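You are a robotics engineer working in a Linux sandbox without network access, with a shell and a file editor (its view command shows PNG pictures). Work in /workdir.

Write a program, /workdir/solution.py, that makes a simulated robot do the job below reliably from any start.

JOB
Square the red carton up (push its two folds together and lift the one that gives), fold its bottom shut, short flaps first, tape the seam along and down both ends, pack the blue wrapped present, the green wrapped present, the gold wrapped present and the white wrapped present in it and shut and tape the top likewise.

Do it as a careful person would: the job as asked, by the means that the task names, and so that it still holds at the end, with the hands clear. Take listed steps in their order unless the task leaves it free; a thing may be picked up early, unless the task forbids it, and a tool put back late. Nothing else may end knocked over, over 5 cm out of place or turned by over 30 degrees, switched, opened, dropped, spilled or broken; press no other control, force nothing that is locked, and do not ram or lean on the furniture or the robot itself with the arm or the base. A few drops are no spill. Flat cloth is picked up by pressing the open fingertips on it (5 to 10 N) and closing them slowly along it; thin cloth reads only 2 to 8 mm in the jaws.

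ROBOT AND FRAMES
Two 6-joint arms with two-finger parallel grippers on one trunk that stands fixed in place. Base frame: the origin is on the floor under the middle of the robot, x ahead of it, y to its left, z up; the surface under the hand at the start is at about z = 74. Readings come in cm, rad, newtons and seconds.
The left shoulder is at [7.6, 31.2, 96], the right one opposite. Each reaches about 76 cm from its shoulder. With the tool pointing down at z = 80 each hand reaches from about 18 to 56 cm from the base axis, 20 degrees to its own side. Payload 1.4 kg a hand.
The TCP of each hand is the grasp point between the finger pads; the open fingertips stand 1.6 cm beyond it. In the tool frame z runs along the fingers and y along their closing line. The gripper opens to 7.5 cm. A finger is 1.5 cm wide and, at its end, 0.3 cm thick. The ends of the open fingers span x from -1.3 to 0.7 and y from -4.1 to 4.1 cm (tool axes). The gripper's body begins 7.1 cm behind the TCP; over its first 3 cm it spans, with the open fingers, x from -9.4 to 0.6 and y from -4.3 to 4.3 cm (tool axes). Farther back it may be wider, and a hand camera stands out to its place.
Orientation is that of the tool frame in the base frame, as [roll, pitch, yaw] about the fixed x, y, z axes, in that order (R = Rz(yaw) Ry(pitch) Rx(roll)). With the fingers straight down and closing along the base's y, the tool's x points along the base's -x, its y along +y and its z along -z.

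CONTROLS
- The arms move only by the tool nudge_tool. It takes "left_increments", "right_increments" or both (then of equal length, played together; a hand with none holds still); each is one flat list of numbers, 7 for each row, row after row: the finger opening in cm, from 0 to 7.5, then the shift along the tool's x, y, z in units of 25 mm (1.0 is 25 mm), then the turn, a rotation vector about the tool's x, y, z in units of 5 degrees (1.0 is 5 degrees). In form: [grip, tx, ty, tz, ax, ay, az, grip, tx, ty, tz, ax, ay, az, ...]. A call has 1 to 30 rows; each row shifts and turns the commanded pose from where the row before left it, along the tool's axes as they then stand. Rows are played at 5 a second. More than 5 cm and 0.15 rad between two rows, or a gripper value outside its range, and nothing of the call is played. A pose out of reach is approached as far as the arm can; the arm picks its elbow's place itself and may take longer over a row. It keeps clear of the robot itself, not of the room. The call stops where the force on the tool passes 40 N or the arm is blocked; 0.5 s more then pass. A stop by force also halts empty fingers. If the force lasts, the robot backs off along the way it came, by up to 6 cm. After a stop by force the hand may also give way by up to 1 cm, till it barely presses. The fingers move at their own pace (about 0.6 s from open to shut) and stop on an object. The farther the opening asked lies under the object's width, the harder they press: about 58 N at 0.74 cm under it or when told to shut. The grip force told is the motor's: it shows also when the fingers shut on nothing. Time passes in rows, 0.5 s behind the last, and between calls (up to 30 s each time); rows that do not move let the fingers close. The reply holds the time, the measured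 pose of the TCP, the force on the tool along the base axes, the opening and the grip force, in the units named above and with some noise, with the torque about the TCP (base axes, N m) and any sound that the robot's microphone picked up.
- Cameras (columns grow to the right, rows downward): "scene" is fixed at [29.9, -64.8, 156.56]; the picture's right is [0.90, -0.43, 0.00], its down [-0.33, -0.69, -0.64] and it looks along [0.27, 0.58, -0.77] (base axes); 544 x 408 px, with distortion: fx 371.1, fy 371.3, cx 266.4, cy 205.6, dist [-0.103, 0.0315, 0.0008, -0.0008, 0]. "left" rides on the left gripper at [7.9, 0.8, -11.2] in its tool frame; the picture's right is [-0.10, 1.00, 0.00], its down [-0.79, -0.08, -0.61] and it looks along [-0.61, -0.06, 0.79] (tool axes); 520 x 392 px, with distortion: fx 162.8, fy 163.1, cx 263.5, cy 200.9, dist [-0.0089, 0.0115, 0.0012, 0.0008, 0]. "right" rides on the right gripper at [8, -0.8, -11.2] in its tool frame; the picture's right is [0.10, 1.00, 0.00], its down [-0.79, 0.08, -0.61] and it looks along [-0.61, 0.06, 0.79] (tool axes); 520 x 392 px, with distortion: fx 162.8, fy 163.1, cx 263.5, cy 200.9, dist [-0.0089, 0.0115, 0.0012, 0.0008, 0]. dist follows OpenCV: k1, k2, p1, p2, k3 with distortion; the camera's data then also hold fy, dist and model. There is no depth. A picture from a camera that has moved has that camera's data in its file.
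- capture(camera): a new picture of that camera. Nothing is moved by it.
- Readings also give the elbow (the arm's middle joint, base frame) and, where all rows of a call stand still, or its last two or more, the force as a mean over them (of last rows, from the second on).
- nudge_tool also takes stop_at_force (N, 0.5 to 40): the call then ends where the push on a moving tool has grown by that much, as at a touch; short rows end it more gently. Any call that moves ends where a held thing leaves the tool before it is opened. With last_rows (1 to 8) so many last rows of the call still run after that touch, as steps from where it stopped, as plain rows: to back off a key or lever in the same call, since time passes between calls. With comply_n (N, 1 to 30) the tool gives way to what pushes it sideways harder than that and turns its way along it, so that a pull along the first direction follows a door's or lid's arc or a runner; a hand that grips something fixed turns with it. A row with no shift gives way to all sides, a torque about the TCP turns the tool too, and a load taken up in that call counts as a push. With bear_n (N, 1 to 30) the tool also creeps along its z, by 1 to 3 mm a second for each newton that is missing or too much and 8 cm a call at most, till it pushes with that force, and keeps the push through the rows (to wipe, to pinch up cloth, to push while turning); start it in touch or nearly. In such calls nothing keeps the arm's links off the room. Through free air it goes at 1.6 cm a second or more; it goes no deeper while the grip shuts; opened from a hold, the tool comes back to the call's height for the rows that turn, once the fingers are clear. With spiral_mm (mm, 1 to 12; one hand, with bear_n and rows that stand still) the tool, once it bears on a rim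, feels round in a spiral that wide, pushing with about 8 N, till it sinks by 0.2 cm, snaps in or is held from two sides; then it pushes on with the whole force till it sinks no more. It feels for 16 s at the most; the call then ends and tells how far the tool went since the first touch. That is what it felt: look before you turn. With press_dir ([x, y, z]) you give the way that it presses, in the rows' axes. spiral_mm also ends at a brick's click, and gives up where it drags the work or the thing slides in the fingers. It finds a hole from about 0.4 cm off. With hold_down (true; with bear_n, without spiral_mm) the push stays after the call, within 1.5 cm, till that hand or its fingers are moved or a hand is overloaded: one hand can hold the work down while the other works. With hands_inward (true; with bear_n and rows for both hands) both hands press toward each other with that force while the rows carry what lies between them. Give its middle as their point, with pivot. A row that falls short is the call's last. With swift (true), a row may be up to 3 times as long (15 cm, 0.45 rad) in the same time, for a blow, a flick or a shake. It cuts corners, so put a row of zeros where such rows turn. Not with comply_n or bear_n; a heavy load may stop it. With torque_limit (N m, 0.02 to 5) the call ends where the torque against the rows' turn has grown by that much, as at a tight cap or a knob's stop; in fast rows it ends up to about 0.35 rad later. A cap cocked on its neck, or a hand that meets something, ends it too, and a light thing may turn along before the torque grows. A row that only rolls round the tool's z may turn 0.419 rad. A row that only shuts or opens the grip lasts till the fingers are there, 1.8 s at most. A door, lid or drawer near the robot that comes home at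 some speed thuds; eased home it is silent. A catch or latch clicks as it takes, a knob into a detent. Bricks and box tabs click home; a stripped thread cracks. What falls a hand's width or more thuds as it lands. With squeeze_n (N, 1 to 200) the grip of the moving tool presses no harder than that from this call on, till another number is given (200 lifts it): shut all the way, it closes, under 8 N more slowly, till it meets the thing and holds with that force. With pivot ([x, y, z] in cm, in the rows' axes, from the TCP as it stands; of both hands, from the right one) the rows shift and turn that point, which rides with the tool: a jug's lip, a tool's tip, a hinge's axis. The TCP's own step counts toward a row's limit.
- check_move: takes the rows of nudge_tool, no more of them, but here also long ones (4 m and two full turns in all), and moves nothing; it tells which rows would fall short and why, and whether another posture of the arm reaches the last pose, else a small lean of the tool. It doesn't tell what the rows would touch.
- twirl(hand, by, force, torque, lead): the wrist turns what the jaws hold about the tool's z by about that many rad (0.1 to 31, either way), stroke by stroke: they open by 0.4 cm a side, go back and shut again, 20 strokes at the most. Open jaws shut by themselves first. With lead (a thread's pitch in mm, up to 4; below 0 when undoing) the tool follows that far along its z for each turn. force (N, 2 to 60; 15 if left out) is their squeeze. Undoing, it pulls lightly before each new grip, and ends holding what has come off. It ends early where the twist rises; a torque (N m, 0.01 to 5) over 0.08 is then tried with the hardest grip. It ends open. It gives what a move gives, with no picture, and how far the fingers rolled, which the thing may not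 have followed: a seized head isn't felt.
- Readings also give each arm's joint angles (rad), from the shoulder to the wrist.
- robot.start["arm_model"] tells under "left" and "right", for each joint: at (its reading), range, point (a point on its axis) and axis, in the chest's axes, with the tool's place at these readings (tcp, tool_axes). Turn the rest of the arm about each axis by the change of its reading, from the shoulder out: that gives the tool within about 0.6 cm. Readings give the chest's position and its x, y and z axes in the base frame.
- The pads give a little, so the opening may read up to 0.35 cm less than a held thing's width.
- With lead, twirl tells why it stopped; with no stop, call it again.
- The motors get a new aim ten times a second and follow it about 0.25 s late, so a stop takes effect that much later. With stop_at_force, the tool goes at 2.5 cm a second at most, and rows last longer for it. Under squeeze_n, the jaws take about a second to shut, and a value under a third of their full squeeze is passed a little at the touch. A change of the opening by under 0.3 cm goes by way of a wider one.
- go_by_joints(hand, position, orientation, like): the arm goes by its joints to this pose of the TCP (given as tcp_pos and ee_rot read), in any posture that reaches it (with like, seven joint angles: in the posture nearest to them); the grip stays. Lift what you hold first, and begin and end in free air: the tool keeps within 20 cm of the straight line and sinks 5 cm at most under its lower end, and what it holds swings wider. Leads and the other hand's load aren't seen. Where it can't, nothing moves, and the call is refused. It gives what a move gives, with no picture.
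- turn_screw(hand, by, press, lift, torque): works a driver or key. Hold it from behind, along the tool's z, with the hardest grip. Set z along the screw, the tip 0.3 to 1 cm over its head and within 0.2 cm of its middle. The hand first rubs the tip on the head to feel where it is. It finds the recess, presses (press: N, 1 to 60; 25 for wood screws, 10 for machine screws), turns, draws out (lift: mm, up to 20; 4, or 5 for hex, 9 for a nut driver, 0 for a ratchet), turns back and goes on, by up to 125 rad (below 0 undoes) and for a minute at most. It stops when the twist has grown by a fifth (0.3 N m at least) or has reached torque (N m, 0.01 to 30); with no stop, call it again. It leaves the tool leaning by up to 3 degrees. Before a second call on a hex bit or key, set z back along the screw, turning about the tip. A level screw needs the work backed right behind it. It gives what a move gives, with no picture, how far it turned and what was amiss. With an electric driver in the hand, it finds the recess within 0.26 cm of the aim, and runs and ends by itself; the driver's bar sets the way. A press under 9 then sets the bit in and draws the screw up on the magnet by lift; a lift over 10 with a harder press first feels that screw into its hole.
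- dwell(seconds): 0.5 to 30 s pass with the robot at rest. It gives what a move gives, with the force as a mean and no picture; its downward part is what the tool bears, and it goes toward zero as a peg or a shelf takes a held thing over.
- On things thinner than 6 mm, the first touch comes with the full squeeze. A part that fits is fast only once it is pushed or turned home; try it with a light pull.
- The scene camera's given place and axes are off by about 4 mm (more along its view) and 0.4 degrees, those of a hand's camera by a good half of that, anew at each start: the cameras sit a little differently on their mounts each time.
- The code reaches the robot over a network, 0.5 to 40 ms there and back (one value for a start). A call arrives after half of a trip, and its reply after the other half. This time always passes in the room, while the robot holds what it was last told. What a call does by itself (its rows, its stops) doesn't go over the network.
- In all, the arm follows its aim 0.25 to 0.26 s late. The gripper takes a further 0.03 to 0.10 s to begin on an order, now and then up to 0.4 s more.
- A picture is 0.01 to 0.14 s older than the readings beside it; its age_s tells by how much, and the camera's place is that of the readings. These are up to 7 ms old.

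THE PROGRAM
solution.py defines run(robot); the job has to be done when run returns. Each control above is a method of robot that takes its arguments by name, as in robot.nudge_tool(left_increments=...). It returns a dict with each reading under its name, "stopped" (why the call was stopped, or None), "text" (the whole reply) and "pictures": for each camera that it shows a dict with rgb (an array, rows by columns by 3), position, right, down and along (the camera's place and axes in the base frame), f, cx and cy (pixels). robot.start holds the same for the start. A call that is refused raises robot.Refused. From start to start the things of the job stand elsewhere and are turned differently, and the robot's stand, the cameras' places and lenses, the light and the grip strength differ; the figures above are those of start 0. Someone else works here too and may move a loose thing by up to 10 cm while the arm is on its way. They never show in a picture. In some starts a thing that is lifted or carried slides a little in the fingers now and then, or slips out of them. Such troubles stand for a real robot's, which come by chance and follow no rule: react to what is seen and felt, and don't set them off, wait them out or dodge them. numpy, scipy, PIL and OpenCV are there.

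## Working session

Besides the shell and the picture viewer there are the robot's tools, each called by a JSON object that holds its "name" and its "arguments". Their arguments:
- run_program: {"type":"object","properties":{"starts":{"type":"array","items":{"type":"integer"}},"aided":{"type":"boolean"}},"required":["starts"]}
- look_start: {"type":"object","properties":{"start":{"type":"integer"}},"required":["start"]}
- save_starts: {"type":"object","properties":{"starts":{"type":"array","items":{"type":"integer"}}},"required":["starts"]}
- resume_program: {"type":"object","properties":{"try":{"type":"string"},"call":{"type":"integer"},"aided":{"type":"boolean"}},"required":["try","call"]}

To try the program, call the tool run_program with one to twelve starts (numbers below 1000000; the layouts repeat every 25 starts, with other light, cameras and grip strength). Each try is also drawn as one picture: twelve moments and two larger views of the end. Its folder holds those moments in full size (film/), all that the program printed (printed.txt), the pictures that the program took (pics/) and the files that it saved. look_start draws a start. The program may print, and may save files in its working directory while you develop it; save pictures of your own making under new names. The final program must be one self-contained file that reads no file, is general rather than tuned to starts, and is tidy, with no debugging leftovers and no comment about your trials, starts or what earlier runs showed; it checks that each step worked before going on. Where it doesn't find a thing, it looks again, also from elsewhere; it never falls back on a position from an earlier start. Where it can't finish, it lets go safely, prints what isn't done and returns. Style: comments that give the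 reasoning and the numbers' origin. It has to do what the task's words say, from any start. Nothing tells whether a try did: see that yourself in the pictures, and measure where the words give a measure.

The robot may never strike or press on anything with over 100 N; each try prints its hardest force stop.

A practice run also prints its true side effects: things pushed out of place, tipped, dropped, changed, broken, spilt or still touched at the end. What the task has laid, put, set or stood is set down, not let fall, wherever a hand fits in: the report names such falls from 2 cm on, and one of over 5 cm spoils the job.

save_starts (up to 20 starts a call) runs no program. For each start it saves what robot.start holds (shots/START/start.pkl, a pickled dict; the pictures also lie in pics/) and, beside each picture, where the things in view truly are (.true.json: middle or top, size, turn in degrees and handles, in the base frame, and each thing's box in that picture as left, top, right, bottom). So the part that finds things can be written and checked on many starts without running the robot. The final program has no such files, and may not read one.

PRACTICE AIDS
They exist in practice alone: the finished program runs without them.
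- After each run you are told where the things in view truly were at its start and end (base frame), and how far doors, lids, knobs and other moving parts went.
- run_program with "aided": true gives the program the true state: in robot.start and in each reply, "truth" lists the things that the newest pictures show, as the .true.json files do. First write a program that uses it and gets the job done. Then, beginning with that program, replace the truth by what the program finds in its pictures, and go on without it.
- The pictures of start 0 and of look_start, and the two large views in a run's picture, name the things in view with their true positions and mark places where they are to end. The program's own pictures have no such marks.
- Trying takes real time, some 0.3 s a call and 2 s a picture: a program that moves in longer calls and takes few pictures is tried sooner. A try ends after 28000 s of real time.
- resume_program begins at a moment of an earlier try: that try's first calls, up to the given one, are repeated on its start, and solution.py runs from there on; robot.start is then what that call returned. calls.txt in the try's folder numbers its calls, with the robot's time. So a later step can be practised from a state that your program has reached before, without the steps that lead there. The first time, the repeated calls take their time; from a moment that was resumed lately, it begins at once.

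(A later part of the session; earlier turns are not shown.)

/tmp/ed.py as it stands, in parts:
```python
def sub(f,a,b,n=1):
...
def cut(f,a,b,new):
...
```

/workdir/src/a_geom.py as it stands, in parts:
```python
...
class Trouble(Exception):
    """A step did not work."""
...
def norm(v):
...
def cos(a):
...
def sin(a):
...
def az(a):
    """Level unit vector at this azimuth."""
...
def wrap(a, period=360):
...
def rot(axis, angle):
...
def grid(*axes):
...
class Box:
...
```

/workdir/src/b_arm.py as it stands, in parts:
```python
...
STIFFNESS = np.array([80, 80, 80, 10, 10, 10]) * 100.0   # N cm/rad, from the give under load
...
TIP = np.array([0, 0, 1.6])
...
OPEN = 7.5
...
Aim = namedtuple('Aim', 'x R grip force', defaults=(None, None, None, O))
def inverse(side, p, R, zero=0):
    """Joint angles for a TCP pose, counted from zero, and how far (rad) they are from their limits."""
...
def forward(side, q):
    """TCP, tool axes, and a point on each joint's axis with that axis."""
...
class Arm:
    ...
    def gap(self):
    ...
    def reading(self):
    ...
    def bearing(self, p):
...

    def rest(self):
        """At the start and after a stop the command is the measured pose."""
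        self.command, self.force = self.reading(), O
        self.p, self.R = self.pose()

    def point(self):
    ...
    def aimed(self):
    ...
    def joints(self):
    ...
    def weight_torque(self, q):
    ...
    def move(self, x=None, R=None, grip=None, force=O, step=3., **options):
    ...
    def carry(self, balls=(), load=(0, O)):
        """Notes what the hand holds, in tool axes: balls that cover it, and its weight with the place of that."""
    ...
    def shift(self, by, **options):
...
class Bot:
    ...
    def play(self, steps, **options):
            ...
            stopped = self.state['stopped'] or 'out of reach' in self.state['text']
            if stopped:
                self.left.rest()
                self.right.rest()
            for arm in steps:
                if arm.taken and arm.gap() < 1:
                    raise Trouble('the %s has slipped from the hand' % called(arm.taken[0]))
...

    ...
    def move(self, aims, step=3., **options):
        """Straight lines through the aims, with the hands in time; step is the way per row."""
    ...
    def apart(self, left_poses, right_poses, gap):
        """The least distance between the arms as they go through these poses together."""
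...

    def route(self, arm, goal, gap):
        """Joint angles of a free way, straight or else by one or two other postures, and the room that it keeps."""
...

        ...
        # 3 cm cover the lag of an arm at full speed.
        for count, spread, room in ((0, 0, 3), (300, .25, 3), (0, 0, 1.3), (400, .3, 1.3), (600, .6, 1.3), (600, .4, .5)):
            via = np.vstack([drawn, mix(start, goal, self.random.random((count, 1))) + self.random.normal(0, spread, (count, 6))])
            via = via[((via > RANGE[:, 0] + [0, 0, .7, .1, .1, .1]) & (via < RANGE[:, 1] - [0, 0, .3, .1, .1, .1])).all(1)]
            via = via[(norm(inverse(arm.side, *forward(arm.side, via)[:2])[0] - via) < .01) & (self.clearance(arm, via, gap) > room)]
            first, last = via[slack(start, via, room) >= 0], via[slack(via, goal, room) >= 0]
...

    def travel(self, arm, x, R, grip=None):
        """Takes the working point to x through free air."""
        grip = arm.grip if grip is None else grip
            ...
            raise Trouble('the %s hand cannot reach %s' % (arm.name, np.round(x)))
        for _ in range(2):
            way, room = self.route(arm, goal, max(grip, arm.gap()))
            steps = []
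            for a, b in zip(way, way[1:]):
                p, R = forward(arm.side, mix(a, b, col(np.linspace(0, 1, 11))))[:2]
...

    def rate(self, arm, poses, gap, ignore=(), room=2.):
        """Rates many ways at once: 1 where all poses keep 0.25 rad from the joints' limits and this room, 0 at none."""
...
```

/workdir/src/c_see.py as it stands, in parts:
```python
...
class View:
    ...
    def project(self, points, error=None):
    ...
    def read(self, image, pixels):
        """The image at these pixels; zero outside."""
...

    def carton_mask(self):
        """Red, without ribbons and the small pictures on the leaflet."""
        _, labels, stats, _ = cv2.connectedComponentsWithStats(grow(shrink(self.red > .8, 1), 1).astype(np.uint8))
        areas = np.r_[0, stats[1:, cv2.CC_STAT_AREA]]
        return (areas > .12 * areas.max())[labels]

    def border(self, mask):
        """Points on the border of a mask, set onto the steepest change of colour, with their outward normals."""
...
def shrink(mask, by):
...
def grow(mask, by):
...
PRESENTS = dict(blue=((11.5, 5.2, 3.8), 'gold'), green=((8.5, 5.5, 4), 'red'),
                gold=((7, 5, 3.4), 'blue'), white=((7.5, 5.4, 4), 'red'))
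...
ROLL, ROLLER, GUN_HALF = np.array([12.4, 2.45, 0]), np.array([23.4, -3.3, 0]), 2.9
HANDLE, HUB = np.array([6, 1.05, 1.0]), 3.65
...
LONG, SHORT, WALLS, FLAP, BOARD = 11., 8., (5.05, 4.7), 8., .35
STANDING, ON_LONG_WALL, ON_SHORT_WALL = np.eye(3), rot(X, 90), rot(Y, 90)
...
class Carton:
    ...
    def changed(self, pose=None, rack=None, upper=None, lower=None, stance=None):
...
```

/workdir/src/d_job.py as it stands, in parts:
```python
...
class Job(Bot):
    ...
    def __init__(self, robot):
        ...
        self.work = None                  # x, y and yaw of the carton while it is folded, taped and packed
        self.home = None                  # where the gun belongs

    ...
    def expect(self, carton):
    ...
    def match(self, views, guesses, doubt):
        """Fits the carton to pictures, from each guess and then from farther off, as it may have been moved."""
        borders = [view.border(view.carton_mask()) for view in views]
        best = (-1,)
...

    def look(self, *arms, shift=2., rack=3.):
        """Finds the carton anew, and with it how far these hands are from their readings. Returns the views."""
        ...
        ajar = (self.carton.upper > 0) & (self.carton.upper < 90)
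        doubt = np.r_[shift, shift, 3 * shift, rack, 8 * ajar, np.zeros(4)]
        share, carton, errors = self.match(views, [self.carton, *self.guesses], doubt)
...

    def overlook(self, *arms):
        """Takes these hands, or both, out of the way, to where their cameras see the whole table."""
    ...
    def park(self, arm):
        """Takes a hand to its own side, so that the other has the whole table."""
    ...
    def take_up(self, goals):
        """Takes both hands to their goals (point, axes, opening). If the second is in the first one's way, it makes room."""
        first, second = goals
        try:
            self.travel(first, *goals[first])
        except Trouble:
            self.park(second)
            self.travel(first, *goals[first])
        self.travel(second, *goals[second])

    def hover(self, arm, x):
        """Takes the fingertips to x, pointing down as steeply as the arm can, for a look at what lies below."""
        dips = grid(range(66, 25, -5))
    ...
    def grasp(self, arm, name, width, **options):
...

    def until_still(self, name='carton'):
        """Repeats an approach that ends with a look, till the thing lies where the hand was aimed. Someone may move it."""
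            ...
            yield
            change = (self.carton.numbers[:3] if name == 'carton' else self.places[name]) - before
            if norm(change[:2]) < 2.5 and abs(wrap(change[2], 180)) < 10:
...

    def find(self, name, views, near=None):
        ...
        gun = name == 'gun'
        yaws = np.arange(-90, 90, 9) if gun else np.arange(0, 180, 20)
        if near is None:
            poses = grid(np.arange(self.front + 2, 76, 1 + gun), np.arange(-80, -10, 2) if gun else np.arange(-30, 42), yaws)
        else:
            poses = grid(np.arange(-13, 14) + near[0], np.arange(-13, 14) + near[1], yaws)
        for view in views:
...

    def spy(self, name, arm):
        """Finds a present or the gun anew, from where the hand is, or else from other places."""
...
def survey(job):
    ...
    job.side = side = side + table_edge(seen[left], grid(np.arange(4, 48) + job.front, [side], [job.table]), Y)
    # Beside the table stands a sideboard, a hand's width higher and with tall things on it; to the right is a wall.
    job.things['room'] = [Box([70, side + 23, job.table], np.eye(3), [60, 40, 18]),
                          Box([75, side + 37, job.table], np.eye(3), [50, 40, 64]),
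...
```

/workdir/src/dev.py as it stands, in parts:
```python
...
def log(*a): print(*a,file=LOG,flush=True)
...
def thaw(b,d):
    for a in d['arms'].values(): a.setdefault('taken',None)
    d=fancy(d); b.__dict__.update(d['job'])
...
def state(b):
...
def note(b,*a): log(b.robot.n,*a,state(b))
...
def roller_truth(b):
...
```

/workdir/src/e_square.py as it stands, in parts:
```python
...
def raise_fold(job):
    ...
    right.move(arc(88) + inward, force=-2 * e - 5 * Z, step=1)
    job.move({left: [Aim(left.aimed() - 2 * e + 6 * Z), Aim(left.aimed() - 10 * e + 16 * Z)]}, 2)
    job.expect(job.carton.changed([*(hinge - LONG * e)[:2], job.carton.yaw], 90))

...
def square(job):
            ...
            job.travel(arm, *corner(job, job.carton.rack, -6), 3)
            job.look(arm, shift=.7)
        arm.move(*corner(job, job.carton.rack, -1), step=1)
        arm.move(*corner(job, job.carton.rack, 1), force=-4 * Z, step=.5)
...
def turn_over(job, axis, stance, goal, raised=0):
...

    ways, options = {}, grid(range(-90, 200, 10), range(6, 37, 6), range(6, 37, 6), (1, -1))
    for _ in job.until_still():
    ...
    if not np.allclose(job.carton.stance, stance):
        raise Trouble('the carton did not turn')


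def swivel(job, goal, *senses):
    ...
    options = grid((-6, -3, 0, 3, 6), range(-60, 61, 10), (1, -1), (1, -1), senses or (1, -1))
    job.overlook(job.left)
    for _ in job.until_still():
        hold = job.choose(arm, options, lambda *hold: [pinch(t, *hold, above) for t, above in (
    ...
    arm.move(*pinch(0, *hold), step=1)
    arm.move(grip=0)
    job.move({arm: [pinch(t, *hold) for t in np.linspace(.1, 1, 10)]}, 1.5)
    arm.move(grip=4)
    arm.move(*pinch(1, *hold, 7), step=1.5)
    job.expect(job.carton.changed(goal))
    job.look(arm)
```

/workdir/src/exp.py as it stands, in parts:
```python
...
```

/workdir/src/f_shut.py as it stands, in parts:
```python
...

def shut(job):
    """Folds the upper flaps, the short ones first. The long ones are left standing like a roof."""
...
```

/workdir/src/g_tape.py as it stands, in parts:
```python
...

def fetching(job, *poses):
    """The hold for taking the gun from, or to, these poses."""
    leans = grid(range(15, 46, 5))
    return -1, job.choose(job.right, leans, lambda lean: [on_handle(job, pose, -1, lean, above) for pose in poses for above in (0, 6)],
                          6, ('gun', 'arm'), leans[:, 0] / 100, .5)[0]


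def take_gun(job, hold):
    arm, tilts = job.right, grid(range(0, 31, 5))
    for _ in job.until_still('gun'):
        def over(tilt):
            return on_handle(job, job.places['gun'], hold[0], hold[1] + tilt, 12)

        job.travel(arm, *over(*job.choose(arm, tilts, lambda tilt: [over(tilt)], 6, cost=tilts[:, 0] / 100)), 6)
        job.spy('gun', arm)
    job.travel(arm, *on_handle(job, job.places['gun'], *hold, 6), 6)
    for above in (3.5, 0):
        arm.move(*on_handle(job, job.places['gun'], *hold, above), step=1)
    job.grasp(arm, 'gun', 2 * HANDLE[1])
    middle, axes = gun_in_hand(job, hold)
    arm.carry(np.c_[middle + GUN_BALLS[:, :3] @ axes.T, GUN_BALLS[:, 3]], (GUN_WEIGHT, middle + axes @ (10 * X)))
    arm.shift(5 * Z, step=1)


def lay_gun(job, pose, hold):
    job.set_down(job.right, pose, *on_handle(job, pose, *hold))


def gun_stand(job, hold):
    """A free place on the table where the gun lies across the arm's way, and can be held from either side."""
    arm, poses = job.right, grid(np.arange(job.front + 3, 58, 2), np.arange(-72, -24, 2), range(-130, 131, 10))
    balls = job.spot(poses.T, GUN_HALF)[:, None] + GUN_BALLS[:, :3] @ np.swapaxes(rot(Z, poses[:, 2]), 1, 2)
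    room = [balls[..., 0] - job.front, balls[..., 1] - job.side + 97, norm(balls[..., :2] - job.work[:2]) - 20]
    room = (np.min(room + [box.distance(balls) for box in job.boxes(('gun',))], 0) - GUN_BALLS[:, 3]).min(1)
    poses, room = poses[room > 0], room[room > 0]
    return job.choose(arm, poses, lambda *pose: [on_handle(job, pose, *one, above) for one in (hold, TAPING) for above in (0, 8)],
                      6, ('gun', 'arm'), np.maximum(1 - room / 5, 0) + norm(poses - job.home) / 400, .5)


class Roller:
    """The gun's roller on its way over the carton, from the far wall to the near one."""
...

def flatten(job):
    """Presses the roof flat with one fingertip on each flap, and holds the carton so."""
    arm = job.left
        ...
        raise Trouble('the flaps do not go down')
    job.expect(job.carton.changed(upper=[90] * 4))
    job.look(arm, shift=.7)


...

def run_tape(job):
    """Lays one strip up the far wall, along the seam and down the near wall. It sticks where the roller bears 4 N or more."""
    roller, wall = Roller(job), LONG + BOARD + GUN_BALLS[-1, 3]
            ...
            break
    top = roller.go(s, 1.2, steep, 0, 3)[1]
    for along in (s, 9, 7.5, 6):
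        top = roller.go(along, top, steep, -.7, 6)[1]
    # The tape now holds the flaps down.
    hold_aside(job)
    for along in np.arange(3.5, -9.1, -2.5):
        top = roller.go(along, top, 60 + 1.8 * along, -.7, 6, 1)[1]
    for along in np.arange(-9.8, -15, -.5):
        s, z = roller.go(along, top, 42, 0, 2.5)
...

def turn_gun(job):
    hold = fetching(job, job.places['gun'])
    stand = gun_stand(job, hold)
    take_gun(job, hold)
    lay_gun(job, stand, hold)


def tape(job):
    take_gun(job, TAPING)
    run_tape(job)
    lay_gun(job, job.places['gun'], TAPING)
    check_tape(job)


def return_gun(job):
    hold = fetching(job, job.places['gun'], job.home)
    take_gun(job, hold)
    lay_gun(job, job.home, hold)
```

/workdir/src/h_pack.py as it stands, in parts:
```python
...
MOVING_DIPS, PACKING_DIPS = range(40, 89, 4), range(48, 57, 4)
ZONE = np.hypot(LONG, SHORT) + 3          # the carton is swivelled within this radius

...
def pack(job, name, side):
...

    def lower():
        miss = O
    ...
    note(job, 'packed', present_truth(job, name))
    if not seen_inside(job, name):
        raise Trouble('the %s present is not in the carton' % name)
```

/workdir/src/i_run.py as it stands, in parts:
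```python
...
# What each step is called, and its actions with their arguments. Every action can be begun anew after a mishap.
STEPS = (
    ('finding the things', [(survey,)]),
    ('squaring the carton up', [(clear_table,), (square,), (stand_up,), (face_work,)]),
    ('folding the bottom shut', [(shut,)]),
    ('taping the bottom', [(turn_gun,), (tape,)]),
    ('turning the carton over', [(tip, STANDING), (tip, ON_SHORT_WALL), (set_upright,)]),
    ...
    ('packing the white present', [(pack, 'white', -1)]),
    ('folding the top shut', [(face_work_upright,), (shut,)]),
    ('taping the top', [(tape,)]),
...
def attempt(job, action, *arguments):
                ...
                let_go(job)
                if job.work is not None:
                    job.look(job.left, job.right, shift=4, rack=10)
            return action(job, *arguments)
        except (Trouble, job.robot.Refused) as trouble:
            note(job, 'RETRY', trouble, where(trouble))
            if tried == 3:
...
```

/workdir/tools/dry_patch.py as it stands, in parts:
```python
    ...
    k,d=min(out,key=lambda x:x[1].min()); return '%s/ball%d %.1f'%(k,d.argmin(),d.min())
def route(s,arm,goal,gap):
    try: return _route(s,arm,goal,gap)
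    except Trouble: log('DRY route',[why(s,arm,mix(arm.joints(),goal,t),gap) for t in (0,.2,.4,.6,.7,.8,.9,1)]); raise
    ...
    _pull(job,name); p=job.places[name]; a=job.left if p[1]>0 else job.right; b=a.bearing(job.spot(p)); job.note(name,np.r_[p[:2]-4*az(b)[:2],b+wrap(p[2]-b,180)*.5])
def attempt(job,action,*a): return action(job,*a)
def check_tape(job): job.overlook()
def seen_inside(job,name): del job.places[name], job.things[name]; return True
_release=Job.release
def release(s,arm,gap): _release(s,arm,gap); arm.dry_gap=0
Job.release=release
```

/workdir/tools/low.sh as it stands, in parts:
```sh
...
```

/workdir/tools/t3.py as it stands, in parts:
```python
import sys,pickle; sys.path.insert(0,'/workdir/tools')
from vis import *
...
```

```bash
cd /workdir && cat > /tmp/e1.py <<'EOF'
import sys; sys.path.insert(0,'/workdir/tools')
from ed import *
A,C,D,E,F,G,H,I=['src/%s.py'%n for n in 'b_arm c_see d_job e_square f_shut g_tape h_pack i_run'.split()]
sub(A,'''    def rest(self):
        """At the start and after a stop the command is the measured pose."""
        self.command, self.force = self.reading(), O
        self.p, self.R = self.pose()
''','''    def rest(self, loaded=True):
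        """Takes the command anew from the measured pose. In free air it leads that by what the load bends the joints."""
        q = inverse(self.side, *self.reading())[0]
        self.command, self.force = forward(self.side, q + loaded * self.weight_torque(q) / STIFFNESS)[:2], O
        self.p, self.R = self.pose()
        self.lost = False                 # set by a stop, which leaves the command in doubt
''')
sub(A,'''            if stopped:
                self.left.rest()
                self.right.rest()
''','''            if stopped:
                for arm in steps:
                    arm.rest(loaded=not self.state['stopped'])
                self.left.lost = self.right.lost = True
''')
sub(A,'''        for _ in range(2):
            way, room = self.route(arm, goal, max(grip, arm.gap()))''','''        for _ in range(2):
            if arm.lost:
                arm.rest()
            way, room = self.route(arm, goal, max(grip, arm.gap()))''')
sub(D,'''        first, second = goals
        try:
            self.travel(first, *goals[first])
        except Trouble:
            self.park(second)
            self.travel(first, *goals[first])
        self.travel(second, *goals[second])''','''        first, second = goals
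        poses = {first: [goals[first][:2]], second: [(second.aimed(), second.R)]}
        try:
            if self.apart(poses[self.left], poses[self.right], OPEN) < 3:
                raise Trouble('the hands are too close')
            self.travel(first, *goals[first], least=3)
        except Trouble:
            self.park(second)
            self.travel(first, *goals[first])
        self.travel(second, *goals[second])''')
sub(A,'def route(self, arm, goal, gap):','def route(self, arm, goal, gap, least):')
sub(A,'''(600, .4, .5)):
''','''(600, .4, .5)):
            if room < least:
                break
''')
sub(A,'''    def travel(self, arm, x, R, grip=None):
        """Takes the working point to x through free air."""''','''    def travel(self, arm, x, R, grip=None, least=0):
        """Takes the working point to x through free air, keeping at least this room on the way."""''')
sub(A,'max(grip, arm.gap()))\n            steps','max(grip, arm.gap()), least)\n            steps')
sub(D,"Box([70, side + 23, job.table], np.eye(3), [60, 40, 18])","Box([job.front + 50, side + 29, job.table], np.eye(3), [60, 40, 18])")
sub(D,"# Beside the table stands a sideboard, a hand's width higher and with tall things on it; to the right is a wall.","# Some 10 cm beside the table stands a sideboard, 8 cm higher and with tall things on it; to the right is a wall.")
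sub(C,'''        _, labels, stats, _ = cv2.connectedComponentsWithStats(grow(shrink(self.red > .8, 1), 1).astype(np.uint8))
        areas = np.r_[0, stats[1:, cv2.CC_STAT_AREA]]
        return (areas > .12 * areas.max())[labels]''','''        red = grow(shrink(self.red > .8, 1), 1)
        labels = cv2.connectedComponents(grow(red, bridge).astype(np.uint8))[1] * red
        areas = np.r_[0, np.bincount(labels.ravel())[1:]]
        return (areas > .12 * areas.max())[labels]''')
sub(C,'''    def carton_mask(self):
        """Red, without ribbons and the small pictures on the leaflet."""''','''    def carton_mask(self, bridge=0):
        """Red, without ribbons and the small pictures on the leaflet. Parts hang together across gaps of twice bridge pixels."""''')
sub(D,"borders = [view.border(view.carton_mask()) for view in views]","# From close by, a board's brown cut edge parts the red by up to 12 pixels.\n        borders = [view.border(view.carton_mask(6 if view.arm else 0)) for view in views]")
sub(D,"def look(self, *arms, shift=2., rack=3.):","def look(self, *arms, shift=2., rack=3., flaps=0.):")
sub(D,"rack, 8 * ajar, np.zeros(4)]","rack, np.maximum(8 * ajar, flaps), np.zeros(4)]")
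sub(D,"        self.home = None ","        self.wanted = None                # where the carton was last put, and has to stay\n        self.begun = set()                # the presents that were lifted for packing\n        self.home = None ")
sub(D,'''            change = (self.carton''','''            if name == 'carton' and self.displaced():
                raise Trouble('the carton is not where it was put')
            change = (self.carton''')
sub(D,'''    def until_still(self''','''    def displaced(self):
        """Whether the carton is farther from where it was put than the arms' reach allows for."""
        off = O if self.wanted is None else self.carton.numbers[:3] - self.wanted
        return norm(off[:2]) > 4.5 or abs(wrap(off[2], 180)) > 15

    def until_still(self''')
sub(D,"yaws = np.arange(-90, 90, 9) if gun else np.arange(0, 180, 20)\n        if near is None:\n","yaws = np.arange(-180, 180, 9) if gun else np.arange(0, 180, 20)\n        if near is None:\n")
sub(D,"poses = grid(np.arange(-13, 14) + near[0], np.arange(-13, 14) + near[1], yaws)","poses = grid(np.arange(-13, 14) + near[0], np.arange(-13, 14) + near[1], yaws[abs(wrap(yaws - near[2])) < 60] if gun else yaws)")
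sub(E,'''    job.move({left: [Aim(left.aimed() - 2 * e + 6 * Z), Aim(left.aimed() - 10 * e + 16 * Z)]}, 2)
''','''    # The left fingertips lie in the fold's notch, and would lift the tube unless they back out level.
    left.move(left.point() - 1.8 * e + .4 * Z, step=.6)
    job.move({left: [Aim(left.aimed() - 2 * e + 6 * Z), Aim(left.aimed() - 8 * e + 16 * Z)]}, 2)
''')
sub(E,"    ways, options = {}, grid(range(-90, 200, 10)","    job.wanted = None\n    ways, options = {}, grid(range(-90, 200, 10)")
sub(E,'''        raise Trouble('the carton did not turn')
''','''        raise Trouble('the carton did not turn')
    job.wanted = goal
''')
sub(E,"    job.overlook(job.left)\n    for _","    job.wanted = None\n    job.overlook(job.left)\n    for _")
sub(E,"        job.look(arm, shift=.7)\n    arm.move(*pinch(0, *hold, 3))","        job.look(job.left, arm, shift=.7)\n    arm.move(*pinch(0, *hold, 3))")
sub(E,"    job.expect(job.carton.changed(goal))\n    job.look(arm)","    job.expect(job.carton.changed(goal))\n    job.look(job.left, arm)\n    job.wanted = goal")
sub(E,"    arm.move(grip=0)\n    job.move({arm: [pinch(t","    arm.move(grip=0)\n    job.guesses = [job.carton]\n    job.move({arm: [pinch(t")
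cut(F,'def shut(job):',None,'''def fold_short_flaps(job):
    push_flaps(job, (FAR, NEAR), 127)


def fold_left_flap(job):
    if not any(lock_short_flaps(job, bias) for bias in (0, 0, .6, -.6, 1.1, -1.1)):
        raise Trouble('the left flap jams on the short ones')


def fold_long_flaps(job):
    """They spring back, and are left standing like a roof."""
    push_flaps(job, (RIGHT, LEFT), 92)
    job.look(job.left, job.right, shift=.7)
    if min(job.carton.upper[[LEFT, RIGHT]]) < 38:
        raise Trouble('the long flaps sprang open')
''')
cut(G,'def fetching(','def lay_gun(','''def fetching(job, *poses):
    """The rating of the best hold for taking the gun from, or to, these poses, and that hold."""
    leans = np.arange(15, 46, 5)
    score = job.rate(job.right, [on_handle(job, pose, -1, leans, above) for pose in poses for above in (0, 6)], 6, ('gun', 'arm'), .5)
    best = np.argmax(score - leans / 100)
    return score[best], (-1, leans[best])


def grip_gun(job, hold, back=0):
    """Shuts the jaws on the handle, by so much nearer to its end than usual."""
    arm, tilts = job.right, grid(range(0, 31, 5))

    def at(above, tilt=0):
        pose = job.places['gun']
        return on_handle(job, pose - back * az(pose[2]), hold[0], hold[1] + tilt, above)

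    for _ in job.until_still('gun'):
        job.travel(arm, *at(12, *job.choose(arm, tilts, lambda tilt: [at(12, tilt)], 6, cost=tilts[:, 0] / 100)), 6)
        job.spy('gun', arm)
    job.travel(arm, *at(6), 6)
    for above in (3.5, 0):
        arm.move(*at(above), step=1)
    job.grasp(arm, 'gun', 2 * HANDLE[1])


def lift_gun(job, hold):
    middle, axes = gun_in_hand(job, hold)
    job.right.carry(np.c_[middle + GUN_BALLS[:, :3] @ axes.T, GUN_BALLS[:, 3]], (GUN_WEIGHT, middle + axes @ (10 * X)))
    job.right.shift(5 * Z, step=1)


def draw_gun(job):
    """Takes a gun that lies too far off by its handle's end, and slides it closer."""
    arm, pose = job.right, job.places['gun']
    grip_gun(job, fetching(job, pose - 8 * az(pose[2]))[1], 8)
    by = -7 * az(arm.bearing(arm.p))
    arm.shift(by, force=.3 * by, step=.8)
    job.release(arm, 6)
    job.note('gun', job.places['gun'] + by)
    arm.shift(7 * Z, step=1.5)


def hub_in_hand(job):
    """The roll's blue hub in the hand's picture. The camera is 8 cm from it, so any sliding in the fingers shows."""
    (p, R), (middle, axes), view = job.right.reading(), gun_in_hand(job, TAPING), job.view(job.right)
    rim = middle + (ROLL + GUN_HALF * Z + 4.6 * az(np.arange(0, 360, 20))) @ axes.T
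    face = cv2.convexHull(view.project(p + rim @ R.T, np.zeros(6)).astype(np.int32))
    return (cv2.fillConvexPoly(np.zeros(view.open.shape, np.uint8), face, 1) > 0) & (view.blue > view.red + .2)


''')
sub(G,'''def run_tape(job):
    """Lays''','''def run_tape(job, hub):
    """Lays''')
sub(G,'''    flatten(job)
    roller.go(wall + 2.2, 2''','''    now = hub_in_hand(job)
    note(job, 'hub %.2f' % ((hub & now).sum() / (hub | now).sum()), hub.sum(), roller_truth(job))
    if (hub & now).sum() < .7 * (hub | now).sum():
        raise Trouble('the gun has slid in the fingers')
    flatten(job)
    roller.go(wall + 2.2, 2''')
sub(G,'''    top = roller.go(s, 1.2, steep, 0, 3)[1]
    for along in (s, 9, 7.5, 6):
        top = roller.go(along, top, steep, -.7, 6)[1]
    # The tape now holds the flaps down.
    hold_aside(job)
    for along in np.arange(3.5, -9.1, -2.5):
        top = roller.go(along, top, 60 + 1.8 * along, -.7, 6, 1)[1]
''','''    # Pressed down right at the edge, the roller would slip back off it.
    s, top = roller.go(far - 2.2, 1.4, steep, -1, 1)
    for along in (far - 2.2, 9, 7.5, 6, 3.5, 1, -1.5, -4, -6.5, -9):
        if along == 3.5:                  # the tape now holds the flaps down
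            hold_aside(job)
        s, top = roller.go(along, top, min(steep, 60 + 1.8 * along + 4 * (along > 4)), -.7, 6, .6 if along > 4 else 1)
        if top < -.2 or abs(s - along) > 2:
            raise Trouble('the roller does not run along the top')
''')
sub(G,'''    job.expect(job.carton.changed(upper=[90] * 4))
    job.look(arm, shift=.7)
''','''    roof = job.carton.upper
    job.expect(job.carton.changed(upper=[90] * 4))
    job.look(arm, shift=.7)
    job.guesses = [job.carton.changed(upper=roof)]
''')
sub(G,'''    job.overlook()
    views = job.look(job.left, job.right)
''','''    job.overlook()
    views = job.look(job.left, job.right)
    if min(job.carton.upper) < 80:
        raise Trouble('the tape does not hold the flaps')
''')
cut(G,'def turn_gun(job):',None,'''def turn_gun(job):
    """Lays the gun where it can be taken for taping, unless it lies so."""
    if job.rate(job.right, [on_handle(job, job.places['gun'][:, None], *TAPING, above) for above in (0, 8)], 6, ('gun', 'arm'), .5)[0] > .5:
        return
    for _ in range(2):
        if fetching(job, job.places['gun'])[0] < .3:
            draw_gun(job)
    hold = fetching(job, job.places['gun'])[1]
    stand = gun_stand(job, hold)
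    grip_gun(job, hold)
    lift_gun(job, hold)
    lay_gun(job, stand, hold)


def tape(job):
    turn_gun(job)
    grip_gun(job, TAPING)
    hub = hub_in_hand(job)
    lift_gun(job, TAPING)
    run_tape(job, hub)
    lay_gun(job, job.places['gun'], TAPING)
    check_tape(job)


def return_gun(job):
    """Lays the gun back, or up to 3 cm short of its place if that is at the very end of the arm's reach."""
    for short in (0, 1.5, 3):
        goal = job.home - short * az(job.right.bearing(job.home))
        score, hold = fetching(job, job.places['gun'], goal)
        if score > .3:
            break
    grip_gun(job, hold)
    lift_gun(job, hold)
    lay_gun(job, goal, hold)
''')
cut(H,'def seen_inside(','    def lower():','''def in_carton(job, side, dip, back, across, above):
    """The hand in the far half of the carton, towards its left (side 1) or right wall."""
    R = rot(az(job.carton.yaw), side * LEAN) @ aim(job.carton.yaw, dip)
    return job.carton.at(LONG - hand_front(dip) - back, side * across, above) + R @ TIP, R


def seen_inside(job, name, side):
    """Looks at a present's place in the carton, where all else is red, and strikes it off the table if it is there."""
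    job.travel(job.right, *in_carton(job, side, 56, 2, 2.5, FLAP + 6))
    size, view = PRESENTS[name][0], job.view(job.right)
    along, across = grid(np.arange(LONG - size[0], LONG - 1, .5), np.arange(2, 6.5, .5)).T
    pixels = view.project(job.carton.at(along, side * across, job.table + size[2] - job.carton.rim[2]))
    seen = view.read(view.open, pixels)
    log('   inside', name, (seen & (view.read(view.red, pixels) < .7)).sum(), seen.sum(), len(seen))
    if (seen & (view.read(view.red, pixels) < .7)).sum() <= .3 * seen.sum():
        return False
    del job.places[name], job.things[name]
    return True


def pack(job, name, side):
    """Sets a present down in the far half of the carton. The hand may brush the walls: the light carton then centres itself."""
    arm, size = job.right, PRESENTS[name][0]
    if name in job.begun and seen_inside(job, name, side):
        return
    for _ in range(2):
        if best_hold(job, arm, name, PACKING_DIPS)[0] < .15:
            move_present(job, name)
    job.park(job.left)
    dip = take_present(job, arm, name, PACKING_DIPS)
    job.begun.add(name)
    floor = (size[2] - 1) * cos(LEAN) + size[1] / 2 * sin(LEAN) + 2 * BOARD + job.table - job.carton.rim[2]

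    def over(back, across, above):
        return in_carton(job, side, dip, back, across, above)

    # First the present passes the far flap's edge, then the camera the near one's.
    way = [(1.2, 2.2, FLAP + 6.5), (1.2, 2.2, FLAP + 5), (1.2, 2.2, FLAP + 1.3), (-.3, 2.6, FLAP + .3),
           (-.3, 3.2, 4), (-.1, 3.9, 0), (-.1, 3.9, floor + 2), (-.1, 3.9, floor)]

''')
sub(H,"if not seen_inside(job, name):","if not seen_inside(job, name, side):")
sub(H,"ZONE = np.hypot","# A finger is 2.5 cm thick above the present. Leaning the hand takes that away from the wall, and leaves room for a second present.\nLEAN = 15\nZONE = np.hypot")
sub(I,"('folding the bottom shut', [(shut,)]),\n    ('taping the bottom', [(turn_gun,), (tape,)]),","('folding the bottom shut', SHUTTING),\n    ('taping the bottom', [(tape,)]),")
sub(I,"[(face_work_upright,), (shut,)]","[(face_work_upright,), *SHUTTING]")
sub(I,"STEPS = (\n","SHUTTING = [(fold_short_flaps,), (fold_left_flap,), (fold_long_flaps,)]\nSTEPS = (\n")
sub(I,'''                if job.work is not None:
                    job.look(job.left, job.right, shift=4, rack=10)
''','''                if job.work is not None:
                    job.look(job.left, job.right, shift=4, rack=10, flaps=20 * (action,) in SHUTTING)
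            if job.displaced():
                put_back(job)
''')
sub(I,"flaps=20 * (action,) in SHUTTING)","flaps=20 * ((action,) in SHUTTING))")
sub(I,'''def attempt(job''','''def put_back(job):
    """Brings a carton that was pushed away to where it stood: by a flap while one stands up, else between both hands."""
    wanted, carton = job.wanted, job.carton
    goal = np.r_[wanted[:2], carton.yaw + wrap(wanted[2] - carton.yaw, 180)]
    try:
        if np.allclose(carton.stance, STANDING) and max(carton.upper[[LEFT, RIGHT]]) < 10:
            swivel(job, goal, 1 if goal[2] > carton.yaw else -1)
        else:
            turn_over(job, Y, carton.stance, goal, 2 * (carton.centre[2] < job.table + SHORT))
    finally:
        job.wanted = wanted


def attempt(job''')
EOF
cat tools/ed.py; python3 /tmp/e1.py; sed -i "s/^NAMES=.*/NAMES='survey clear square turn1 swivel shut lock long tape turn2a turn2 turn3 face blue green half1 half2 gold white swivel2 shut2 lock2 long2 tape2 back clearhands'.split()/" src/exp.py
sed -i "s/    for a in d\['arms'\].values(): a.setdefault('taken',None)/    for a in d['arms'].values(): a.setdefault('taken',None); a.setdefault('lost',False)/" src/dev.py
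sed -i 's/def route(s,arm,goal,gap):/def route(s,arm,goal,gap,least):/; s/return _route(s,arm,goal,gap)/return _route(s,arm,goal,gap,least)/; s/def seen_inside(job,name): del/def seen_inside(job,name,side): job.travel(job.right, *in_carton(job, side, 56, 2, 2.5, FLAP + 6)); del/' tools/dry_patch.py; echo "def hub_in_hand(job): return np.ones(3,bool)" >> tools/dry_patch.py; tools/low.sh 100 101 102 103 104 105 106 107 108 109 110 111
```

```text
def sub(f,a,b,n=1):
    f='/workdir/src/'+f; s=open(f).read(); assert a in s,(f,a); open(f,'w').write(s.replace(a,b,n))
def cut(f,a,b,new):
    f='/workdir/src/'+f; s=open(f).read(); i=s.index(a); j=s.index(b,i) if b else len(s); open(f,'w').write(s[:i]+new+s[j:])
100   line 1906 move_present(job, name)
  line 1885 pull_in(job, name)
  line 1872 job.park(job.other(arm))
  line 915 self.travel(arm, np.array([27., arm.side * 42, 104]), aim(20 * arm.side, 64), 0)
  line 394 way, room = self.route(arm, goal, max(grip, arm.gap()))
 TypeError("route() missing 1 required positional argument: 'least'")
101   line 1906 move_present(job, name)
  line 1887 job.park(job.other(arm))
  line 915 self.travel(arm, np.array([27., arm.side * 42, 104]), aim(20 * arm.side, 64), 0)
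  line 394 way, room = self.route(arm, goal, max(grip, arm.gap()))
 TypeError("route() missing 1 required positional argument: 'least'")
102   line 1906 move_present(job, name)
  line 1887 job.park(job.other(arm))
  line 915 self.travel(arm, np.array([27., arm.side * 42, 104]), aim(20 * arm.side, 64), 0)
  line 394 way, room = self.route(arm, goal, max(grip, arm.gap()))
 TypeError("route() missing 1 required positional argument: 'least'")
103   line 1906 move_present(job, name)
  line 1887 job.park(job.other(arm))
  line 915 self.travel(arm, np.array([27., arm.side * 42, 104]), aim(20 * arm.side, 64), 0)
  line 394 way, room = self.route(arm, goal, max(grip, arm.gap()))
 TypeError("route() missing 1 required positional argument: 'least'")
104   line 1906 move_present(job, name)
  line 1885 pull_in(job, name)
  line 1872 job.park(job.other(arm))
  line 915 self.travel(arm, np.array([27., arm.side * 42, 104]), aim(20 * arm.side, 64), 0)
  line 394 way, room = self.route(arm, goal, max(grip, arm.gap()))
 TypeError("route() missing 1 required positional argument: 'least'")
105   line 1906 move_present(job, name)
  line 1887 job.park(job.other(arm))
  line 915 self.travel(arm, np.array([27., arm.side * 42, 104]), aim(20 * arm.side, 64), 0)
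  line 394 way, room = self.route(arm, goal, max(grip, arm.gap()))
 TypeError("route() missing 1 required positional argument: 'least'")
106   line 1906 move_present(job, name)
  line 1887 job.park(job.other(arm))
  line 915 self.travel(arm, np.array([27., arm.side * 42, 104]), aim(20 * arm.side, 64), 0)
  line 394 way, room = self.route(arm, goal, max(grip, arm.gap()))
 TypeError("route() missing 1 required positional argument: 'least'")
107   line 1906 move_present(job, name)
  line 1887 job.park(job.other(arm))
  line 915 self.travel(arm, np.array([27., arm.side * 42, 104]), aim(20 * arm.side, 64), 0)
  line 394 way, room = self.route(arm, goal, max(grip, arm.gap()))
 TypeError("route() missing 1 required positional argument: 'least'")
108   line 1906 move_present(job, name)
  line 1887 job.park(job.other(arm))
  line 915 self.travel(arm, np.array([27., arm.side * 42, 104]), aim(20 * arm.side, 64), 0)
  line 394 way, room = self.route(arm, goal, max(grip, arm.gap()))
 TypeError("route() missing 1 required positional argument: 'least'")
109   line 1259 raise_fold(job)
  line 1184 lay_out(job)
  line 1171 drag(job, way[:9])
  line 1152 job.take_up({arm: (poses[0][0] + 4 * Z, poses[0][1], 0) for arm, poses in tracks.items()})
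  line 921 self.travel(first, *goals[first])
  line 394 way, room = self.route(arm, goal, max(grip, arm.gap()))
 TypeError("route() missing 1 required positional argument: 'least'")
110   line 1259 raise_fold(job)
  line 1184 lay_out(job)
  line 1171 drag(job, way[:9])
  line 1152 job.take_up({arm: (poses[0][0] + 4 * Z, poses[0][1], 0) for arm, poses in tracks.items()})
  line 921 self.travel(first, *goals[first])
  line 394 way, room = self.route(arm, goal, max(grip, arm.gap()))
 TypeError("route() missing 1 required positional argument: 'least'")
111   line 1906 move_present(job, name)
  line 1887 job.park(job.other(arm))
  line 915 self.travel(arm, np.array([27., arm.side * 42, 104]), aim(20 * arm.side, 64), 0)
  line 394 way, room = self.route(arm, goal, max(grip, arm.gap()))
 TypeError("route() missing 1 required positional argument: 'least'")

100: HOOK left 1.42;
101:
102:
103:
104: HOOK left 1.45;
105:
106:
107:
108:
109:
110:
111:Traceback (most recent call last):
  File "/tmp/e1.py", line 4, in <module>
    sub(A,'''    def rest(self):
    ~~~^^^^^^^^^^^^^^^^^^^^^^^^^
            """At the start and after a stop the command is the measured pose."""
            ^^^^^^^^^^^^^^^^^^^^^^^^^^^^^^^^^^^^^^^^^^^^^^^^^^^^^^^^^^^^^^^^^^^^^
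    ...<7 lines>...
            self.lost = False                 # set by a stop, which leaves the command in doubt
            ^^^^^^^^^^^^^^^^^^^^^^^^^^^^^^^^^^^^^^^^^^^^^^^^^^^^^^^^^^^^^^^^^^^^^^^^^^^^^^^^^^^^
    ''')
    ^^^^
  File "/workdir/tools/ed.py", line 2, in sub
    f='/workdir/src/'+f; s=open(f).read(); assert a in s,(f,a); open(f,'w').write(s.replace(a,b,n))
                           ~~~~^^^
FileNotFoundError: [Errno 2] No such file or directory: '/workdir/src/src/b_arm.py'
```

```bash
cd /workdir && cp -r src /tmp/src_060 && sed -i "s#'src/%s.py'#'%s.py'#" /tmp/e1.py && python3 /tmp/e1.py && time tools/low.sh 100 101 102 103 104 105 106 107 108 109 110 111
```

```text
100 dry ok sim 841 cpu 34.6
101 dry ok sim 789 cpu 35.1
102 dry ok sim 764 cpu 33.9
103 dry ok sim 813 cpu 35.1
104 dry ok sim 825 cpu 34.5
105 dry ok sim 826 cpu 50.0
106 dry ok sim 815 cpu 26.9
107 dry ok sim 803 cpu 24.6
108 dry ok sim 792 cpu 31.2
109 dry ok sim 809 cpu 29.2
110 dry ok sim 815 cpu 33.6
111 dry ok sim 823 cpu 29.1

100: HOOK left 1.42; [white>1.11] HOOK right 1.39; hold gold left 0.21; [gold>1.10] [blue>1.02] [green>1.20]
101: [blue>1.19] [white>1.10] [gold>1.19]
102: [gold>1.18] [blue>0.68]
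103: [blue>1.14] HOOK left 1.40; [white>0.89] [blue>0.77] hold gold left 0.19; [gold>1.09]
104: HOOK left 1.45; [white>1.07] [blue>1.20] [green>1.15] [gold>1.18]
105: [blue>0.67] [gold>1.06] [white>1.16]
106: [blue>1.18] [gold>1.19] HOOK left 1.30; [green>1.08] [white>1.19]
107: [blue>1.19] [gold>1.20] [white>1.18] lock_short_flaps left 0.10;
108: [blue>1.10] [green>1.19] [white>1.14]
109: turn_over right -0.07; [green>1.18] [gold>1.13] [white>1.15]
110: [blue>1.19] [green>1.18] [gold>1.12] [white>1.10]
111: [green>1.19] HOOK right 1.40; [gold>1.07] HOOK left 1.56; [blue>1.18] [white>1.16]
real	6m38.454s
user	6m23.761s
sys	0m13.757s
```

{"name": "run_program", "arguments": {"starts": [112,113,114,115,116,117,118,119,120,121,122,123], "aided": true}}

```text
start 112: the program ran to its end; ended at 1074 s after 600 calls; force stops 0; side effects: none; picture: runs/063_start112/film.png
truly, at the start (base frame, cm): red carton middle [36.0, -20.7, 74.2], turned 33.0 degrees; wrapped present middle [27.4, 4.7, 75.9], turned -28.0 degrees; red carton inside top [38.4, -24.5, 82.3], turned 33.0 degrees; wrapped present middle [27.6, 16.2, 76.0], turned 33.0 degrees; wrapped present middle [53.2, 11.2, 75.7], turned -141.0 degrees; wrapped present middle [38.3, 16.3, 76.0], turned -89.0 degrees; red carton left top flap middle [28.7, -15.1, 74.8], turned to 0.0 degrees (shut 90.0, open 0.0); red carton front top flap middle [31.0, -13.1, 74.2], turned to 0.0 degrees (shut 90.0, open 0.0); red carton left wall middle [33.5, -22.4, 74.8], turned to 2.0 degrees (shut 90.0, open 0.0); red carton left bottom flap middle [38.2, -29.7, 74.8], turned to 0.0 degrees (shut 90.0, open 0.0); red carton front bottom flap middle [41.0, -28.4, 74.2], turned to 0.0 degrees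 (shut 90.0, open 0.0); red carton back top flap middle [44.3, -4.3, 75.1], turned to 0.0 degrees (shut 90.0, open 0.0); red carton back wall middle [49.4, -12.0, 75.1], turned to 178.0 degrees (shut 90.0, open 0.0); red carton right top flap middle [47.1, -3.0, 74.5], turned to -0.0 degrees (shut 90.0, open 0.0); kettle switch middle [58.8, 51.3, 85.8], turned to 0.0 degrees (shut 0.0, open 14.0); red carton back bottom flap middle [54.4, -19.6, 75.1], turned to 0.0 degrees (shut 90.0, open 0.0)
truly, at the end (base frame, cm): red carton middle [38.7, -19.2, 79.2], turned 148.0 degrees; red carton right top flap middle [37.1, -8.6, 83.9], turned to 89.9 degrees (shut 90.0, open 0.0); red carton front top flap middle [40.9, -15.7, 84.3], turned to 90.2 degrees (shut 90.0, open 0.0); red carton right wall middle [33.6, -6.4, 79.2], turned to 90.9 degrees (shut 90.0, open 0.0); red carton back top flap middle [45.4, -8.9, 84.3], turned to 90.2 degrees (shut 90.0, open 0.0); red carton left top flap middle [49.2, -16.0, 83.9], turned to 89.9 degrees (shut 90.0, open 0.0); blue tape gun middle [48.6, -48.4, 76.9], turned 33.0 degrees; red carton back wall middle [47.6, -5.4, 79.2], turned to 89.1 degrees (shut 90.0, open 0.0); red carton left wall middle [52.6, -18.2, 79.2], turned to 90.9 degrees (shut 90.0, open 0.0)
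truly, parts that move: red carton left top flap turns from 90 (shut) to 0 (open) degrees: 0 at the start, 0 to 123.3 on the way, 89.9 at the end; red carton front top flap turns from 90 (shut) to 0 (open) degrees: 0 at the start, -0.9 to 90.3 on the way, 90.2 at the end; red carton left wall turns from 90 (shut) to 0 (open) degrees: 2 at the start, 2 to 135 on the way, 90.9 at the end; red carton left bottom flap turns from 90 (shut) to 0 (open) degrees: 0 at the start, 0 to 129 on the way, 89.7 at the end; red carton front bottom flap turns from 90 (shut) to 0 (open) degrees: 0 at the start, -0.1 to 90.3 on the way, 90 at the end; red carton back top flap turns from 90 (shut) to 0 (open) degrees: 0 at the start, -1.9 to 90.3 on the way, 90.2 at the end; red carton back wall turns from 90 (shut) to 0 (open) degrees: 178 at the start, 45 to 178 on the way, 89.1 at the end; red carton right top flap turns from 90 (shut) to 0 (open) degrees: -0 at the start, -0.1 to 128.9 on the way, 89.9 at the end

start 113: the program ran to its end; ended at 764 s after 419 calls; force stops 0; side effects: none; picture: runs/063_start113/film.png
truly, at the start (base frame, cm): wrapped present middle [41.9, 3.3, 75.9], turned -7.0 degrees; red carton inside top [42.3, -13.9, 82.3], turned -84.0 degrees; wrapped present middle [38.7, 16.1, 76.0], turned 124.0 degrees; wrapped present middle [63.2, 6.8, 75.7], turned -67.0 degrees; wrapped present middle [53.8, 6.9, 76.0], turned -3.0 degrees; red carton left bottom flap middle [37.7, -11.4, 74.8], turned to 0.0 degrees (shut 90.0, open 0.0); red carton front bottom flap middle [37.7, -14.4, 74.2], turned to 0.0 degrees (shut 90.0, open 0.0); red carton back bottom flap middle [39.4, -30.3, 75.1], turned to 0.0 degrees (shut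 90.0, open 0.0); red carton left wall middle [46.4, -10.4, 74.8], turned to 2.0 degrees (shut 90.0, open 0.0); red carton back wall middle [48.5, -29.3, 75.1], turned to 178.0 degrees (shut 90.0, open 0.0); red carton left top flap middle [55.1, -9.5, 74.8], turned to 0.0 degrees (shut 90.0, open 0.0); red carton front top flap middle [55.8, -12.5, 74.2], turned to 0.0 degrees (shut 90.0, open 0.0); red carton back top flap middle [57.5, -28.4, 75.1], turned to 0.0 degrees (shut 90.0, open 0.0)
truly, at the end (base frame, cm): red carton middle [60.2, -24.4, 79.2], turned 57.0 degrees; wrapped present middle [49.2, 16.0, 79.7], turned -92.0 degrees; wrapped present middle [38.7, 16.1, 76.0], turned 124.0 degrees; wrapped present middle [63.2, 6.8, 75.7], turned -67.0 degrees; wrapped present middle [53.9, 6.9, 76.0], turned -3.0 degrees; red carton left top flap middle [60.8, -38.3, 88.0], turned to 0.2 degrees (shut 90.0, open 0.0); blue tape gun middle [48.7, -58.0, 76.9], turned 29.0 degrees; red carton front top flap middle [60.2, -24.4, 88.4], turned to 1.3 degrees (shut 90.0, open 0.0); red carton left wall middle [60.8, -38.3, 79.2], turned to 90.7 degrees (shut 90.0, open 0.0)
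truly, parts that move: red carton left bottom flap turns from 90 (shut) to 0 (open) degrees: 0 at the start, 0 to 125.9 on the way, 89.8 at the end; red carton front bottom flap turns from 90 (shut) to 0 (open) degrees: 0 at the start, 0 to 90.3 on the way, 90.2 at the end; red carton back bottom flap turns from 90 (shut) to 0 (open) degrees: 0 at the start, -0.3 to 90.3 on the way, 89.9 at the end; red carton left wall turns from 90 (shut) to 0 (open) degrees: 2 at the start, 2 to 135 on the way, 90.7 at the end; red carton back wall turns from 90 (shut) to 0 (open) degrees: 178 at the start, 45 to 178 on the way, 89.3 at the end; red carton left top flap turns from 90 (shut) to 0 (open) degrees: 0 at the start, 0 to 0.2 on the way, 0.2 at the end; red carton front top flap turns from 90 (shut) to 0 (open) degrees: 0 at the start, -0.1 to 8.1 on the way, 1.3 at the end; red carton back top flap turns from 90 (shut) to 0 (open) degrees: 0 at the start, -0.6 to 1.1 on the way, -0.2 at the end

start 114: the program ran to its end; ended at 1105 s after 639 calls; force stops 0; side effects: none; picture: runs/063_start114/film.png
truly, at the start (base frame, cm): red carton middle [46.6, -11.7, 74.2], turned -80.0 degrees; wrapped present middle [51.8, 6.0, 75.9], turned 13.0 degrees; red carton inside top [42.2, -12.5, 82.3], turned -80.0 degrees; wrapped present middle [40.5, 14.1, 76.0], turned 101.0 degrees; wrapped present middle [65.4, 8.8, 75.7], turned 51.0 degrees; wrapped present middle [50.2, 15.1, 76.0], turned 168.0 degrees; red carton left bottom flap middle [37.5, -10.3, 74.8], turned to 0.0 degrees (shut 90.0, open 0.0); red carton front bottom flap middle [37.6, -13.3, 74.2], turned to 0.0 degrees (shut 90.0, open 0.0); red carton left wall middle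 [46.1, -8.7, 74.8], turned to 2.0 degrees (shut 90.0, open 0.0); red carton back bottom flap middle [40.5, -29.1, 75.1], turned to 0.0 degrees (shut 90.0, open 0.0); red carton back wall middle [49.5, -27.4, 75.1], turned to 178.0 degrees (shut 90.0, open 0.0); red carton left top flap middle [54.7, -7.2, 74.8], turned to 0.0 degrees (shut 90.0, open 0.0); red carton front top flap middle [55.6, -10.1, 74.2], turned to 0.0 degrees (shut 90.0, open 0.0); red carton back top flap middle [58.5, -25.8, 75.1], turned to 0.0 degrees (shut 90.0, open 0.0)
truly, at the end (base frame, cm): red carton middle [39.5, -19.4, 79.2], turned 147.0 degrees; red carton front top flap middle [41.7, -16.0, 84.3], turned to 90.2 degrees (shut 90.0, open 0.0); red carton right top flap middle [38.0, -8.8, 83.9], turned to 90.0 degrees (shut 90.0, open 0.0); red carton right wall middle [34.6, -6.6, 79.2], turned to 90.5 degrees (shut 90.0, open 0.0); red carton back top flap middle [46.3, -9.2, 84.3], turned to 90.2 degrees (shut 90.0, open 0.0); red carton left top flap middle [50.0, -16.4, 83.9], turned to 90.0 degrees (shut 90.0, open 0.0); red carton back wall middle [48.5, -5.7, 79.2], turned to 89.5 degrees (shut 90.0, open 0.0)
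truly, parts that move: red carton left bottom flap turns from 90 (shut) to 0 (open) degrees: 0 at the start, 0 to 125.1 on the way, 89.7 at the end; red carton front bottom flap turns from 90 (shut) to 0 (open) degrees: 0 at the start, -0.5 to 90.3 on the way, 90 at the end; red carton left wall turns from 90 (shut) to 0 (open) degrees: 2 at the start, 2 to 135 on the way, 90.5 at the end; red carton back bottom flap turns from 90 (shut) to 0 (open) degrees: 0 at the start, -0.4 to 90.3 on the way, 90 at the end; red carton back wall turns from 90 (shut) to 0 (open) degrees: 178 at the start, 45 to 178 on the way, 89.5 at the end; red carton left top flap turns from 90 (shut) to 0 (open) degrees: 0 at the start, 0 to 124.7 on the way, 90 at the end; red carton front top flap turns from 90 (shut) to 0 (open) degrees: 0 at the start, -1 to 90.3 on the way, 90.2 at the end; red carton back top flap turns from 90 (shut) to 0 (open) degrees: 0 at the start, -1.4 to 90.3 on the way, 90.2 at the end

start 115: the program ran to its end; ended at 1093 s after 623 calls; force stops 0; side effects: none; picture: runs/063_start115/film.png
truly, at the start (base frame, cm): red carton middle [49.1, -12.4, 74.2], turned -60.0 degrees; wrapped present middle [41.6, 8.8, 75.9], turned 8.0 degrees; red carton inside top [45.3, -14.6, 82.3], turned -60.0 degrees; wrapped present middle [43.8, 22.1, 76.0], turned -104.0 degrees; wrapped present middle [60.8, 7.9, 75.7], turned -29.0 degrees; wrapped present middle [55.0, 22.3, 76.0], turned -38.0 degrees; red carton left bottom flap middle [40.0, -14.1, 74.8], turned to 0.0 degrees (shut 90.0, open 0.0); red carton front bottom flap middle [41.2, -16.9, 74.2], turned to 0.0 degrees (shut 90.0, open 0.0); red carton left wall middle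 [47.6, -9.7, 74.8], turned to 2.0 degrees (shut 90.0, open 0.0); red carton back bottom flap middle [49.1, -30.8, 75.1], turned to 0.0 degrees (shut 90.0, open 0.0); red carton left top flap middle [55.2, -5.4, 74.8], turned to 0.0 degrees (shut 90.0, open 0.0); red carton back wall middle [57.1, -26.2, 75.1], turned to 178.0 degrees (shut 90.0, open 0.0); red carton front top flap middle [57.1, -7.8, 74.2], turned to 0.0 degrees (shut 90.0, open 0.0); red carton back top flap middle [65.0, -21.7, 75.1], turned to 0.0 degrees (shut 90.0, open 0.0)
truly, at the end (base frame, cm): red carton middle [39.2, -19.2, 79.2], turned 147.0 degrees; red carton right top flap middle [37.8, -8.6, 83.9], turned to 90.0 degrees (shut 90.0, open 0.0); red carton front top flap middle [41.4, -15.8, 84.3], turned to 90.2 degrees (shut 90.0, open 0.0); red carton right wall middle [34.4, -6.3, 79.2], turned to 90.8 degrees (shut 90.0, open 0.0); red carton back top flap middle [46.1, -9.1, 84.3], turned to 90.3 degrees (shut 90.0, open 0.0); red carton left top flap middle [49.7, -16.3, 83.9], turned to 90.0 degrees (shut 90.0, open 0.0); red carton back wall middle [48.3, -5.7, 79.2], turned to 89.2 degrees (shut 90.0, open 0.0); red carton left wall middle [53.1, -18.6, 79.2], turned to 90.8 degrees (shut 90.0, open 0.0)
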